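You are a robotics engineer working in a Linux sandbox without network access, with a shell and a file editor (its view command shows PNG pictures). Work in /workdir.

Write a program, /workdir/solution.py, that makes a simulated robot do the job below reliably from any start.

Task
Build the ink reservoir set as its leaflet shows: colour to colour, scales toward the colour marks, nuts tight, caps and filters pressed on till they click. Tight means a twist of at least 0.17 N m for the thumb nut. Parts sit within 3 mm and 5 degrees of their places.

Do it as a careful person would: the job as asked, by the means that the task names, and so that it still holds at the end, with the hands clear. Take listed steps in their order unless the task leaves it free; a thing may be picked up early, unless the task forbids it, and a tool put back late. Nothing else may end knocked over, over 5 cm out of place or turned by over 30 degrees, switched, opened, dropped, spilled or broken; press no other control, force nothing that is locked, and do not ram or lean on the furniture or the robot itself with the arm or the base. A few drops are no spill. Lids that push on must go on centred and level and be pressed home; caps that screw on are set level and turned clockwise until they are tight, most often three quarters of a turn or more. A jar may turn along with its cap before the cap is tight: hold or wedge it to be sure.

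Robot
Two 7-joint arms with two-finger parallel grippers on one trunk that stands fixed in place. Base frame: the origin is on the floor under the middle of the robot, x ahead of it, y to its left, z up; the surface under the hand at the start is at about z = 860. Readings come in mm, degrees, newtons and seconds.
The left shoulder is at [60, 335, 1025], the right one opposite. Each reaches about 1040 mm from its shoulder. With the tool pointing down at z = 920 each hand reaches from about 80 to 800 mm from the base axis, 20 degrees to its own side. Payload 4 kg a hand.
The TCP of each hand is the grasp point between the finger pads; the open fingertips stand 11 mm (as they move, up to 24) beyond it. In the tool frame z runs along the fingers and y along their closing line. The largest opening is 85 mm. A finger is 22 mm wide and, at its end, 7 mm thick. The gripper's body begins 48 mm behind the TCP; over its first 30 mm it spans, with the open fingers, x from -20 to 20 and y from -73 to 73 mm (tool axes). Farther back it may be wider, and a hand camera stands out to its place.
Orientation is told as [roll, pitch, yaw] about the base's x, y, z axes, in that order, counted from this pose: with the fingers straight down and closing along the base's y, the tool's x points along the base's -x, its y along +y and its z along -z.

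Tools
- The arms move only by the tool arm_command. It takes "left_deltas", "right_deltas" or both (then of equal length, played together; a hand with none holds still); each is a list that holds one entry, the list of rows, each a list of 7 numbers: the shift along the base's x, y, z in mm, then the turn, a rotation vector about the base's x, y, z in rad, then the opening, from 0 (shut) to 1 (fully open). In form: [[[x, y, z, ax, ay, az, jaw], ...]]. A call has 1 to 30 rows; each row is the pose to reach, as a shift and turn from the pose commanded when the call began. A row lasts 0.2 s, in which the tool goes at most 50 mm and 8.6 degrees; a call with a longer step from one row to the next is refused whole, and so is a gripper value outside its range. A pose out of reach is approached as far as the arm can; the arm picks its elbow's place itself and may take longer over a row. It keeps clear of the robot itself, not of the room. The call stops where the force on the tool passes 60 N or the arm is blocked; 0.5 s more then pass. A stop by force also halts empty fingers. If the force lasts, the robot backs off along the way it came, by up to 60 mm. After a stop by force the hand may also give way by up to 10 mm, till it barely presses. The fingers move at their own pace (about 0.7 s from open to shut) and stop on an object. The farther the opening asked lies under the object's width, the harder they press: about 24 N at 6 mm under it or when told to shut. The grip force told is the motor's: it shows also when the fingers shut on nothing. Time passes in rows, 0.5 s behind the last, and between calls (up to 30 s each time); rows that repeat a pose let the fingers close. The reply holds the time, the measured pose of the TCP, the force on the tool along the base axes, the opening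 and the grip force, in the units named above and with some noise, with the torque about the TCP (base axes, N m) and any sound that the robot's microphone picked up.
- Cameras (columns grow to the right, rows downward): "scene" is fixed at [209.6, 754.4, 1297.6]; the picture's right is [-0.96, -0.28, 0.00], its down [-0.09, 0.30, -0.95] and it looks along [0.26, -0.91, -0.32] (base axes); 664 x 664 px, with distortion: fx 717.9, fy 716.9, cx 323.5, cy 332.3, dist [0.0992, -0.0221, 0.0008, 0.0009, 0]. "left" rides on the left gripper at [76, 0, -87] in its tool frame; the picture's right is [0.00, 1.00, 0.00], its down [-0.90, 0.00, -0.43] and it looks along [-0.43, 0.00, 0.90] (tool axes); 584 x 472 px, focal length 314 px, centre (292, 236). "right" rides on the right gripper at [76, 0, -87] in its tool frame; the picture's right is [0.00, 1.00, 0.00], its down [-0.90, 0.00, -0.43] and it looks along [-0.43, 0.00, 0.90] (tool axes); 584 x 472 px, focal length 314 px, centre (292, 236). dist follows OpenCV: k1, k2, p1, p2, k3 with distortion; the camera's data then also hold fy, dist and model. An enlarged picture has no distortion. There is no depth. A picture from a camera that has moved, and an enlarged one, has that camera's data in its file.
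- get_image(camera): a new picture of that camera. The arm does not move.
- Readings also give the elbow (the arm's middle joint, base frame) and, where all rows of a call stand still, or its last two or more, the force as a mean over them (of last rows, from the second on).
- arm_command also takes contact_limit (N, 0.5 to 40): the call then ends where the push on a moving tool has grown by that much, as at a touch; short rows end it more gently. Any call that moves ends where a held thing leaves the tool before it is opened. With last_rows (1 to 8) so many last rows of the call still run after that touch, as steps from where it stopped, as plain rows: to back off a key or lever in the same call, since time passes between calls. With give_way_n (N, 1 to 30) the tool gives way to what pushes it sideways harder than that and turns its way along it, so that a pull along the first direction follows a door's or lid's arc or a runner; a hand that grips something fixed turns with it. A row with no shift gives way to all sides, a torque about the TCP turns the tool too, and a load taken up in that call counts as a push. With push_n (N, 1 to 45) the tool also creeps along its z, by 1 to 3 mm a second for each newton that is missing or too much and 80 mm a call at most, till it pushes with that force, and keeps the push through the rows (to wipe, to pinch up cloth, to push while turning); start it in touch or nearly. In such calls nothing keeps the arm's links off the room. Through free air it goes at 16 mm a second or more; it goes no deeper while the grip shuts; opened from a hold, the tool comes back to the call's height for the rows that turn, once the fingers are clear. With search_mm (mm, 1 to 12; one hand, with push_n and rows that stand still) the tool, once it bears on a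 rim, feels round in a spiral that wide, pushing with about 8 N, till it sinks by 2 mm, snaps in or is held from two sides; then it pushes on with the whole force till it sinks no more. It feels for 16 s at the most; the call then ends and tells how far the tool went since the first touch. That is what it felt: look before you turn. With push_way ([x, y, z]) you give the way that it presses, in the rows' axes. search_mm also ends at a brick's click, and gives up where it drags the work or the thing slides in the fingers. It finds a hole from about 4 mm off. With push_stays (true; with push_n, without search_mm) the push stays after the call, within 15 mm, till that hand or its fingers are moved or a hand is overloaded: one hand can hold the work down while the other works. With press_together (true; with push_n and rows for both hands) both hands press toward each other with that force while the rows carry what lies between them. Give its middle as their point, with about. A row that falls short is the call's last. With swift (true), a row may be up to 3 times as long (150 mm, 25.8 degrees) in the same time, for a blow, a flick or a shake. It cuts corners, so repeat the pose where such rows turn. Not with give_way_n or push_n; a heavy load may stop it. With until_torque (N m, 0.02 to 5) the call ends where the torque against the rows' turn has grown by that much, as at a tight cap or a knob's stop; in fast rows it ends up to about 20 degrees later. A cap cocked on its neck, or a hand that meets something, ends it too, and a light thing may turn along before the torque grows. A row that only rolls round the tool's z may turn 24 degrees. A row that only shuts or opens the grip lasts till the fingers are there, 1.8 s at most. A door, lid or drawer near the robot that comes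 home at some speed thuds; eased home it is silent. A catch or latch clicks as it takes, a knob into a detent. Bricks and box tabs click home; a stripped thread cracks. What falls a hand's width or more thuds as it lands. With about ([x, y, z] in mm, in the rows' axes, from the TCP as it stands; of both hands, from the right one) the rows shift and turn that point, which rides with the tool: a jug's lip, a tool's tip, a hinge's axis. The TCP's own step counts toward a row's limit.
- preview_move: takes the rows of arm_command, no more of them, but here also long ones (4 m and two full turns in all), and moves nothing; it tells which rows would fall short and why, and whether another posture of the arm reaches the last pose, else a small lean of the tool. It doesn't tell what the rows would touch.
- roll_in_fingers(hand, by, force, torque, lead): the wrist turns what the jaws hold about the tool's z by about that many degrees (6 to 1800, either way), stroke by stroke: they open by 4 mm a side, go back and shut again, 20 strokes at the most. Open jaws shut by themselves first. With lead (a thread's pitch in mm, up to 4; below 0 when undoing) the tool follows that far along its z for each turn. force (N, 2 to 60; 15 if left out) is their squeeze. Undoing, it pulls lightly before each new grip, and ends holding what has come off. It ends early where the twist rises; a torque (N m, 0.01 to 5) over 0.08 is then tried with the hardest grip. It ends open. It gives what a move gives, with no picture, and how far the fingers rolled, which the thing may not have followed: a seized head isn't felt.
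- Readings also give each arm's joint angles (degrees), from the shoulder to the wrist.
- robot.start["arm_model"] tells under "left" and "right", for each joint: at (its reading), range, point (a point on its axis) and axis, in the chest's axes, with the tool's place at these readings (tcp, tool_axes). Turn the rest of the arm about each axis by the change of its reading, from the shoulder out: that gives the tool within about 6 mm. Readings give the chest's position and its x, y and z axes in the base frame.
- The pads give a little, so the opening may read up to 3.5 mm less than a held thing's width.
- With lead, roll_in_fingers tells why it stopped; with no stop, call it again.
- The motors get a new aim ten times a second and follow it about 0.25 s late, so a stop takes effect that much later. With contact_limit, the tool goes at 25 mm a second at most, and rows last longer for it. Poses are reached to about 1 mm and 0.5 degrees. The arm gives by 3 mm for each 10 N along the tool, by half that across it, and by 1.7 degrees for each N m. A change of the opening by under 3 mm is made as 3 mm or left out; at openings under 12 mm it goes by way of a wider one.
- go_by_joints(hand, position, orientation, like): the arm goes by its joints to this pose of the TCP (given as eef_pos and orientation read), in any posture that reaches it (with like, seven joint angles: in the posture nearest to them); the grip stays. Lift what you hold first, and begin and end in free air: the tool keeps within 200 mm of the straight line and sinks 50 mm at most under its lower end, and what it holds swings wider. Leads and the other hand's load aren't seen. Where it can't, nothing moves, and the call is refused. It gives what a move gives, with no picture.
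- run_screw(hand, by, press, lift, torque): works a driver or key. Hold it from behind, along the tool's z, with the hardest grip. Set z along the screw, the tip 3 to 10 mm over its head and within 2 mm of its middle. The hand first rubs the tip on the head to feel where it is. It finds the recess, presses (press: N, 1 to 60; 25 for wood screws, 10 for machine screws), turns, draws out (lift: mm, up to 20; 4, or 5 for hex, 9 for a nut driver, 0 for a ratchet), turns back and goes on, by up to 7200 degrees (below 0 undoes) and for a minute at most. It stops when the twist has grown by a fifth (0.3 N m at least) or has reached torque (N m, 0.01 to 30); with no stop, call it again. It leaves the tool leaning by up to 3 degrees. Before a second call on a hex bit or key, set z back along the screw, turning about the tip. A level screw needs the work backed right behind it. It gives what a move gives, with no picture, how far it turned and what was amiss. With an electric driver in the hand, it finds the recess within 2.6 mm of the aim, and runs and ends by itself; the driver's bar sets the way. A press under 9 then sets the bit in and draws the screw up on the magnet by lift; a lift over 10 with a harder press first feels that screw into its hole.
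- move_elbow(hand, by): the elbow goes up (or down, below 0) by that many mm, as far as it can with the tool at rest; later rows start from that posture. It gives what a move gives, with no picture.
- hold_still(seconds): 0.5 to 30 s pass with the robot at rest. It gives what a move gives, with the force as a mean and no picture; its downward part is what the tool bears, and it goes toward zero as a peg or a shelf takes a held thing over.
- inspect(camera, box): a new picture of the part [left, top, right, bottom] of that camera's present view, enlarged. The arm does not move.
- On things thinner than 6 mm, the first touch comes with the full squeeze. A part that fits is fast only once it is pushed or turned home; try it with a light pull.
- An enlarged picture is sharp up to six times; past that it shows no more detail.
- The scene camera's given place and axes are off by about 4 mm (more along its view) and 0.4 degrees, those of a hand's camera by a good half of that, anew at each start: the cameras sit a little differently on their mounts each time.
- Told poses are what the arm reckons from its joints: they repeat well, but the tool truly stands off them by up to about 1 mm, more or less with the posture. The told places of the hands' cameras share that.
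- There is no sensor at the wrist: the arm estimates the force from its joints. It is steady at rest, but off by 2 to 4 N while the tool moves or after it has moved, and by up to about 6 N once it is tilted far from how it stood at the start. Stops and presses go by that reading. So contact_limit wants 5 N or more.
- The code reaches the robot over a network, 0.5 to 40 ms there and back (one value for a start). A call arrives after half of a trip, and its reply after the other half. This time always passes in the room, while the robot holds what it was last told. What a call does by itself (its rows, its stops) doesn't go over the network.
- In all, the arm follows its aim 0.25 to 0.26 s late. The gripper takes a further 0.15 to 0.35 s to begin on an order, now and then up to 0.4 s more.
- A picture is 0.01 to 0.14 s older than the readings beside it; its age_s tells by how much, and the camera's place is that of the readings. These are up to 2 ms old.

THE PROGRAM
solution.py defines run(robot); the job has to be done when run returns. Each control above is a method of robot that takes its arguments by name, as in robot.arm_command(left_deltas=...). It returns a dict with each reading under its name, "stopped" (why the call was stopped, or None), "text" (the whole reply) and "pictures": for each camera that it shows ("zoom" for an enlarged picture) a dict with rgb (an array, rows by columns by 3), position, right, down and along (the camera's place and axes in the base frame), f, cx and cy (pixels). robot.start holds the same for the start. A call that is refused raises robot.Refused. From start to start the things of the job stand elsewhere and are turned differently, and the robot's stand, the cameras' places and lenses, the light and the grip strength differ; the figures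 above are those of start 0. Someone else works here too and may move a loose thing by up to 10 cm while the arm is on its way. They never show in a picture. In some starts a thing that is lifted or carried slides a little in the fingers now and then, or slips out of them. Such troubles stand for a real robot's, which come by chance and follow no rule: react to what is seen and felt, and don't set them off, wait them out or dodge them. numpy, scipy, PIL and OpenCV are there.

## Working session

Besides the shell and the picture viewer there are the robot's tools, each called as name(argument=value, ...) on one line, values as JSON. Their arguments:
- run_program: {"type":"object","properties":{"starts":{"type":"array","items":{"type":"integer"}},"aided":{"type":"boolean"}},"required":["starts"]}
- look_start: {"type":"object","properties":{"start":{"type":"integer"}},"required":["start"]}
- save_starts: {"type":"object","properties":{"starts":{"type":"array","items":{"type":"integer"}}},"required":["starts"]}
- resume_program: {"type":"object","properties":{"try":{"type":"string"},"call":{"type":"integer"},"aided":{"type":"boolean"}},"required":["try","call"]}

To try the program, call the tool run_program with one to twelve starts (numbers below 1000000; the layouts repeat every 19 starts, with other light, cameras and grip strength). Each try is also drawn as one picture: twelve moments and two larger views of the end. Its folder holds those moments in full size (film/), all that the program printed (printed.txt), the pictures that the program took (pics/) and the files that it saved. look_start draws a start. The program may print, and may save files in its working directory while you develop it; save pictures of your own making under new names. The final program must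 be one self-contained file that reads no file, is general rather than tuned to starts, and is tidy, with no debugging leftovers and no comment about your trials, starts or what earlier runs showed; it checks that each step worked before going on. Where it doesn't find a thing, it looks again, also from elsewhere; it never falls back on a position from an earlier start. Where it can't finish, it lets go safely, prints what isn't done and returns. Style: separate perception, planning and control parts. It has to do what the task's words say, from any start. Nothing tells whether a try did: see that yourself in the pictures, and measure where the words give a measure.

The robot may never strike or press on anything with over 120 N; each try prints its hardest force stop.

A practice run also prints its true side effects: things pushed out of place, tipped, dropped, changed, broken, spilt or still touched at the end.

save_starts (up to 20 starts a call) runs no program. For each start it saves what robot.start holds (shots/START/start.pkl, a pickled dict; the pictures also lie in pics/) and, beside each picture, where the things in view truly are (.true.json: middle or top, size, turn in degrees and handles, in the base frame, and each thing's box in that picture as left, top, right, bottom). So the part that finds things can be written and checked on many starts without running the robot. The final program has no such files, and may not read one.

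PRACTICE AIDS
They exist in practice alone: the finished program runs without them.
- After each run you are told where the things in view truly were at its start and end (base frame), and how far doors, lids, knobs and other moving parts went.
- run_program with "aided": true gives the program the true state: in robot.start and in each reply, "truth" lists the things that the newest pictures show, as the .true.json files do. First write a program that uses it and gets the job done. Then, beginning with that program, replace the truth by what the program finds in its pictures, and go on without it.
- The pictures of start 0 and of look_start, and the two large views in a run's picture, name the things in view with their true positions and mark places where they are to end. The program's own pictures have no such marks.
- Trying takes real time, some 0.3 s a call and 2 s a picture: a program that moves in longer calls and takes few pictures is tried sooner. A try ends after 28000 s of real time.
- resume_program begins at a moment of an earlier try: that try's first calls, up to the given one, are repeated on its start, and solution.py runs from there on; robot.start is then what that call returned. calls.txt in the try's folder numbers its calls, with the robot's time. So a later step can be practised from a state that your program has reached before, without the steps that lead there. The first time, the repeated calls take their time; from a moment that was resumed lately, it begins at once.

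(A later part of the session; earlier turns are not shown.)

View /tmp/a1.png

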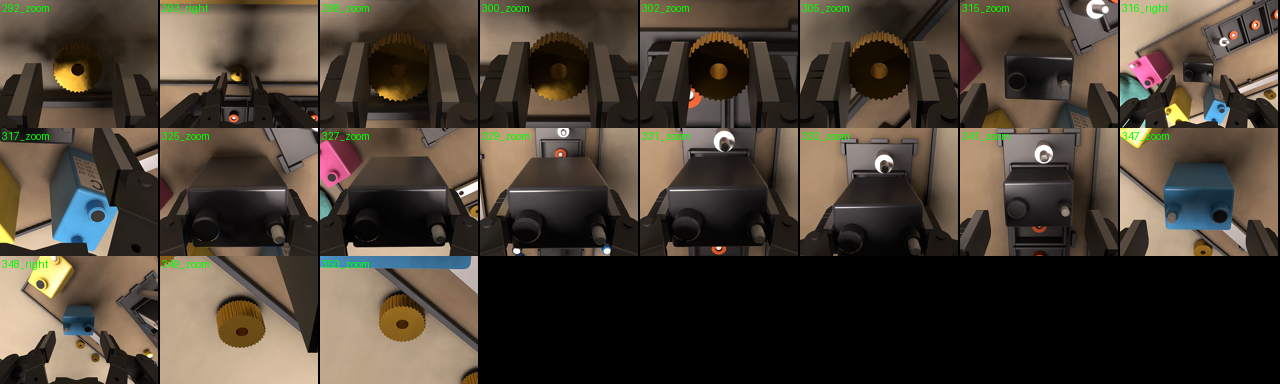

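View /tmp/a2.png

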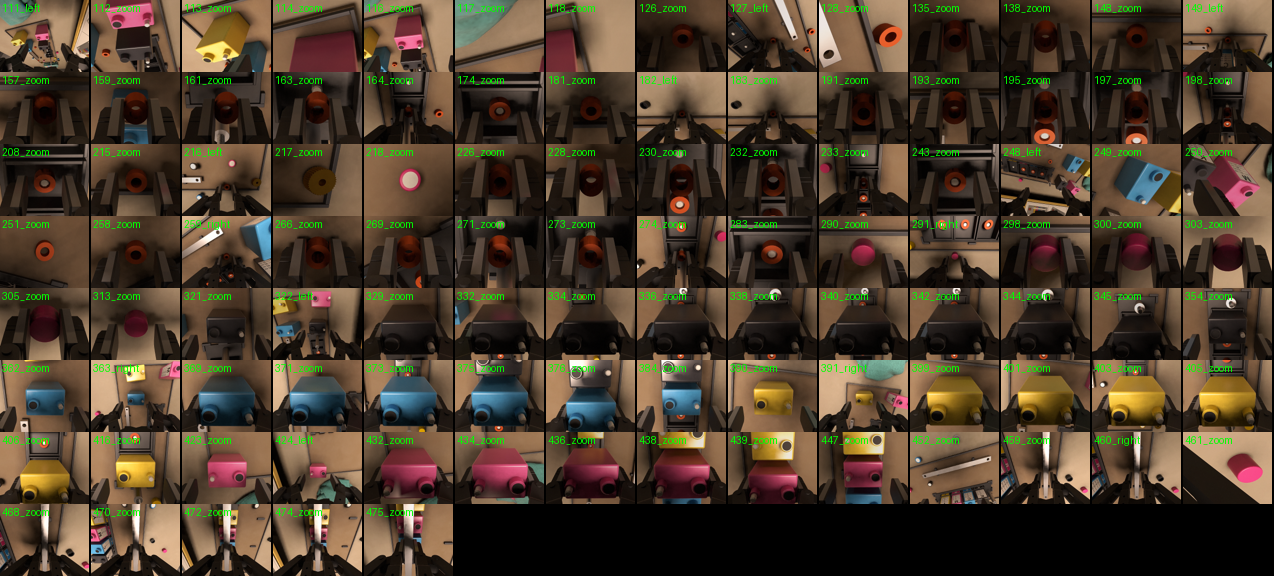

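```bash
cd /workdir && cmp solution.py runs/048_start2012/solution.py && echo same; grep -n "^import\|^from" solution.py; grep -n -i "#.*\(trial\|start\b\|earlier\|run \|debug\|todo\)" solution.py; grep -n -i '""".*\(trial\|start\b\|earlier\|debug\)' solution.py; grep -n "print(" solution.py; sed -n 1,40p solution.py; sed -n 1,135p src/60_bench.py
```

```text
same
3:from collections import Counter, namedtuple
4:from dataclasses import dataclass
5:from functools import cached_property, lru_cache
6:from itertools import chain, islice, product
8:import cv2
9:import numpy as np
10:from numpy.lib.stride_tricks import sliding_window_view
11:from scipy.ndimage import binary_fill_holes
12:from scipy.optimize import least_squares, linear_sum_assignment
13:from scipy.sparse.csgraph import dijkstra
14:from scipy.spatial.transform import Rotation
1180:    """Finds ways from a start for one hand and what it holds. Both ends are left or reached along straight exits."""
1646:            print(f"The {self.side} arm stays as it is: {refusal}")
1791:                    print(f"Could not draw back: {trouble}.")
1815:                    print(f"Looking from elsewhere: {trouble}.")
2213:                    print(f"Still holding the {part}: {trouble}.")
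2245:                print(f"Trying again: {trouble}.")
2489:                print(f"Could not withdraw: {trouble}.")
2498:        print(f"Giving up: {error!r}.")
2501:        print(f"Not done: {len(slots)} x {kind.name}.")
"""Builds the ink reservoir set: seals, reservoirs, strap bar, nuts, caps, filters."""

from collections import Counter, namedtuple
from dataclasses import dataclass
from functools import cached_property, lru_cache
from itertools import chain, islice, product

import cv2
import numpy as np
from numpy.lib.stride_tricks import sliding_window_view
from scipy.ndimage import binary_fill_holes
from scipy.optimize import least_squares, linear_sum_assignment
from scipy.sparse.csgraph import dijkstra
from scipy.spatial.transform import Rotation


# ======================================================================================
# Geometry (millimetres and degrees; a pose is a 4 x 4 matrix)
# ======================================================================================

UP = np.array([0.0, 0.0, 1.0])


def frame(place=(0, 0, 0), yaw=0.0, roll=0.0, pitch=0.0):
    pose = np.eye(4)
    if yaw or roll or pitch:
        pose[:3, :3] = Rotation.from_euler("ZXY", [yaw, roll, pitch], degrees=True).as_matrix()
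    pose[:3, 3] = place
    return pose


def nudge(step):
    """The pose of a shift (first three numbers) and a rotation vector in degrees."""
    pose = np.eye(4)
    pose[:3, :3] = Rotation.from_rotvec(step[3:], degrees=True).as_matrix()
    pose[:3, 3] = step[:3]
    return pose


def inverse(pose):
# ======================================================================================
# Control: both arms at the bench, and looking about
# ======================================================================================

PARKED_POSES = {side: tool_pose((440, 520 * sign, 1080), 110 * sign) for side, sign in SIDES.items()}
PARKED_JOINTS = [-28, 16, 0, 82, 0, 82, 96]
FREE_AIR = 1050.0


class Bench:
    """Moves the arms safely and keeps the picture of the world up to date."""

    def __init__(self, robot):
        self.arms = {side: Arm(robot, side) for side in SIDES}
        self.arm = self.arms["right"]
        self.last_seen = {}
        self.unseen = np.zeros((0, 3))      # points on the bench that a search has still to see
        self.world = World(frame((600, 0, TABLE_HEIGHT - TABLE_TOP)))

    # ---- moving ----

    def route(self, side, start, goal, opening, part=None, held=None):
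        """A way for the hand, empty or holding the part; None if there is none."""
        load = (cloud(part.shape.at(held), 6),) if part else ()
        router = Router(side, start, hand_clouds(int(max(opening, 0))) + load, self.world.scenery(without=[part]))
        return router.route(goal, stay_high=not part)

    def travel(self, arm, goal):
        part = next((part for part in self.world.parts if part.grip and part.grip.side == arm.side), None)
        route = self.route(arm.side, arm.pose, goal, arm.width, part, part and part.grip.held)
        if route is None:
            raise Trouble(f"there is no way for the {arm.side} hand")
        arm.follow(route)

    def park(self, side):
        arm = self.arms[side]
        if max(arm.error(PARKED_POSES[side])) > 12:
            self.travel(arm, PARKED_POSES[side])
            if np.abs(np.subtract(arm.joints, PARKED_JOINTS)).max() > 55:
                arm.go_by_joints(PARKED_POSES[side], PARKED_JOINTS)

    def reset_stalled(self):
        """Takes each stalled arm up into free air, and from there by its joints to its parking place."""
        for side, arm in list(self.arms.items()) * 2:
            x, _, z = arm.pose[:3, 3]
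            if arm.stalled and (z < FREE_AIR or x > 600):
                try:
                    self.travel(arm, shifted(arm.pose, [min(480 - x, 0), 0, max(FREE_AIR + 40 - z, 0)]))
                except Trouble as trouble:
                    print(f"Could not draw back: {trouble}.")
            if arm.stalled and arm.pose[2, 3] > FREE_AIR:
                arm.go_by_joints(PARKED_POSES[side], PARKED_JOINTS)

    def use(self, side):
        """The arm of this side, with the other one out of its way."""
        self.park("left" if side == "right" else "right")
        self.arm = self.arms[side]
        return self.arm

    def sides_for(self, point):
        return sorted(SIDES, key=lambda side: -SIDES[side] * point[1] - 120 * (side == self.arm.side))

    def stand_to_see(self, point, sides=None, **wishes):
        """Brings a camera to where it sees the point; returns its arm, or None."""
        for side in sides or self.sides_for(point):
            arm = self.arms[side]
            for pose in islice(viewpoints(side, point, self.world.scenery(), **wishes), 4):
                route = self.route(side, arm.pose, pose, arm.width)
                if route is None:
                    continue
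                try:
                    self.use(side).follow(route)
                except Trouble as trouble:
                    print(f"Looking from elsewhere: {trouble}.")
                    self.reset_stalled()
                    continue
                arm.set_fingers(FULL_OPENING)
                arm.wait()
                return arm
        return None

    # ---- getting to know the carrier and the cameras ----

    def find_carrier(self):
        best = best_of(*(find_carrier(arm.picture()) for arm in self.arms.values()))
        self.reset_stalled()
        for x, y in product((600, 500, 700), (0, -120, 120)):
            if best.score <= LIKELY and self.stand_to_see(np.array([x, y, TABLE_HEIGHT]), distance=330):
                best = best_of(best, find_carrier(self.arm.picture()))
        if best.score <= LIKELY:
            raise Trouble("the carrier is not to be found")
        self.world = World(best.pose)

    def calibrate(self, side):
        """Finds the camera's place on its mount and its colour cast; returns the carrier's pose as it sees it."""
        sign, carrier, fits = SIDES[side], self.world.carrier, []
        point = moved(carrier, (0, 25 * sign, 10))
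        for yaw in (0, 90, 180, 265):
            if self.stand_to_see(point, [side], yaws=sign * (yaw + np.array([0, 15, -15, 30])), distance=235):
                fit = refit_carrier(self.arm.picture(point, 95), carrier)
                fits += [fit] if fit.support > 0.3 else []
        if len(fits) < 2:
            raise Trouble(f"the {side} camera does not see the carrier well")
        self.arm.gains = grey_gains(fits)
        self.arm.mount, carrier = calibrate_mount(fits)
        return carrier

    def read_marks(self):
        """Notes which ink belongs in which bay."""
        votes, eyes, carrier = 0, [], self.world.carrier
        for side in self.sides_for(carrier[:3, 3]) * 2:
            yaws = SIDES[side] * np.array([0, 15, 30, 330])
            if self.stand_to_see(moved(carrier, (-60, 0, 0)), [side], yaws=yaws, avoid=eyes):
                eyes.append(self.arm.eye)
                votes = votes + read_marks(self.arm.picture(moved(carrier, (-30, 0, 8)), 90), carrier)
                bays, inks = linear_sum_assignment(-votes)
                if np.sort(votes[bays, inks])[1] > 0.4:
                    self.world.bays = {INKS[ink]: BAYS[bay] for bay, ink in zip(bays, inks)}
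                    return
        raise Trouble("the colour marks cannot be read")

    def get_to_know(self):
        self.find_carrier()
        self.world = World(self.calibrate("left"))
        self.arms["right"].bias = (self.world.carrier - self.calibrate("right"))[:3, 3] * [1, 1, 0]
        self.arm.wait()
        self.read_marks()
        self.survey()

    # ---- keeping track of the parts ----

    def close_look(self, part):
        view = self.arm.picture(part.middle, 0.6 * max(part.kind.size) + 20)
        return look_at(view, part, part.middle, self.world)
```

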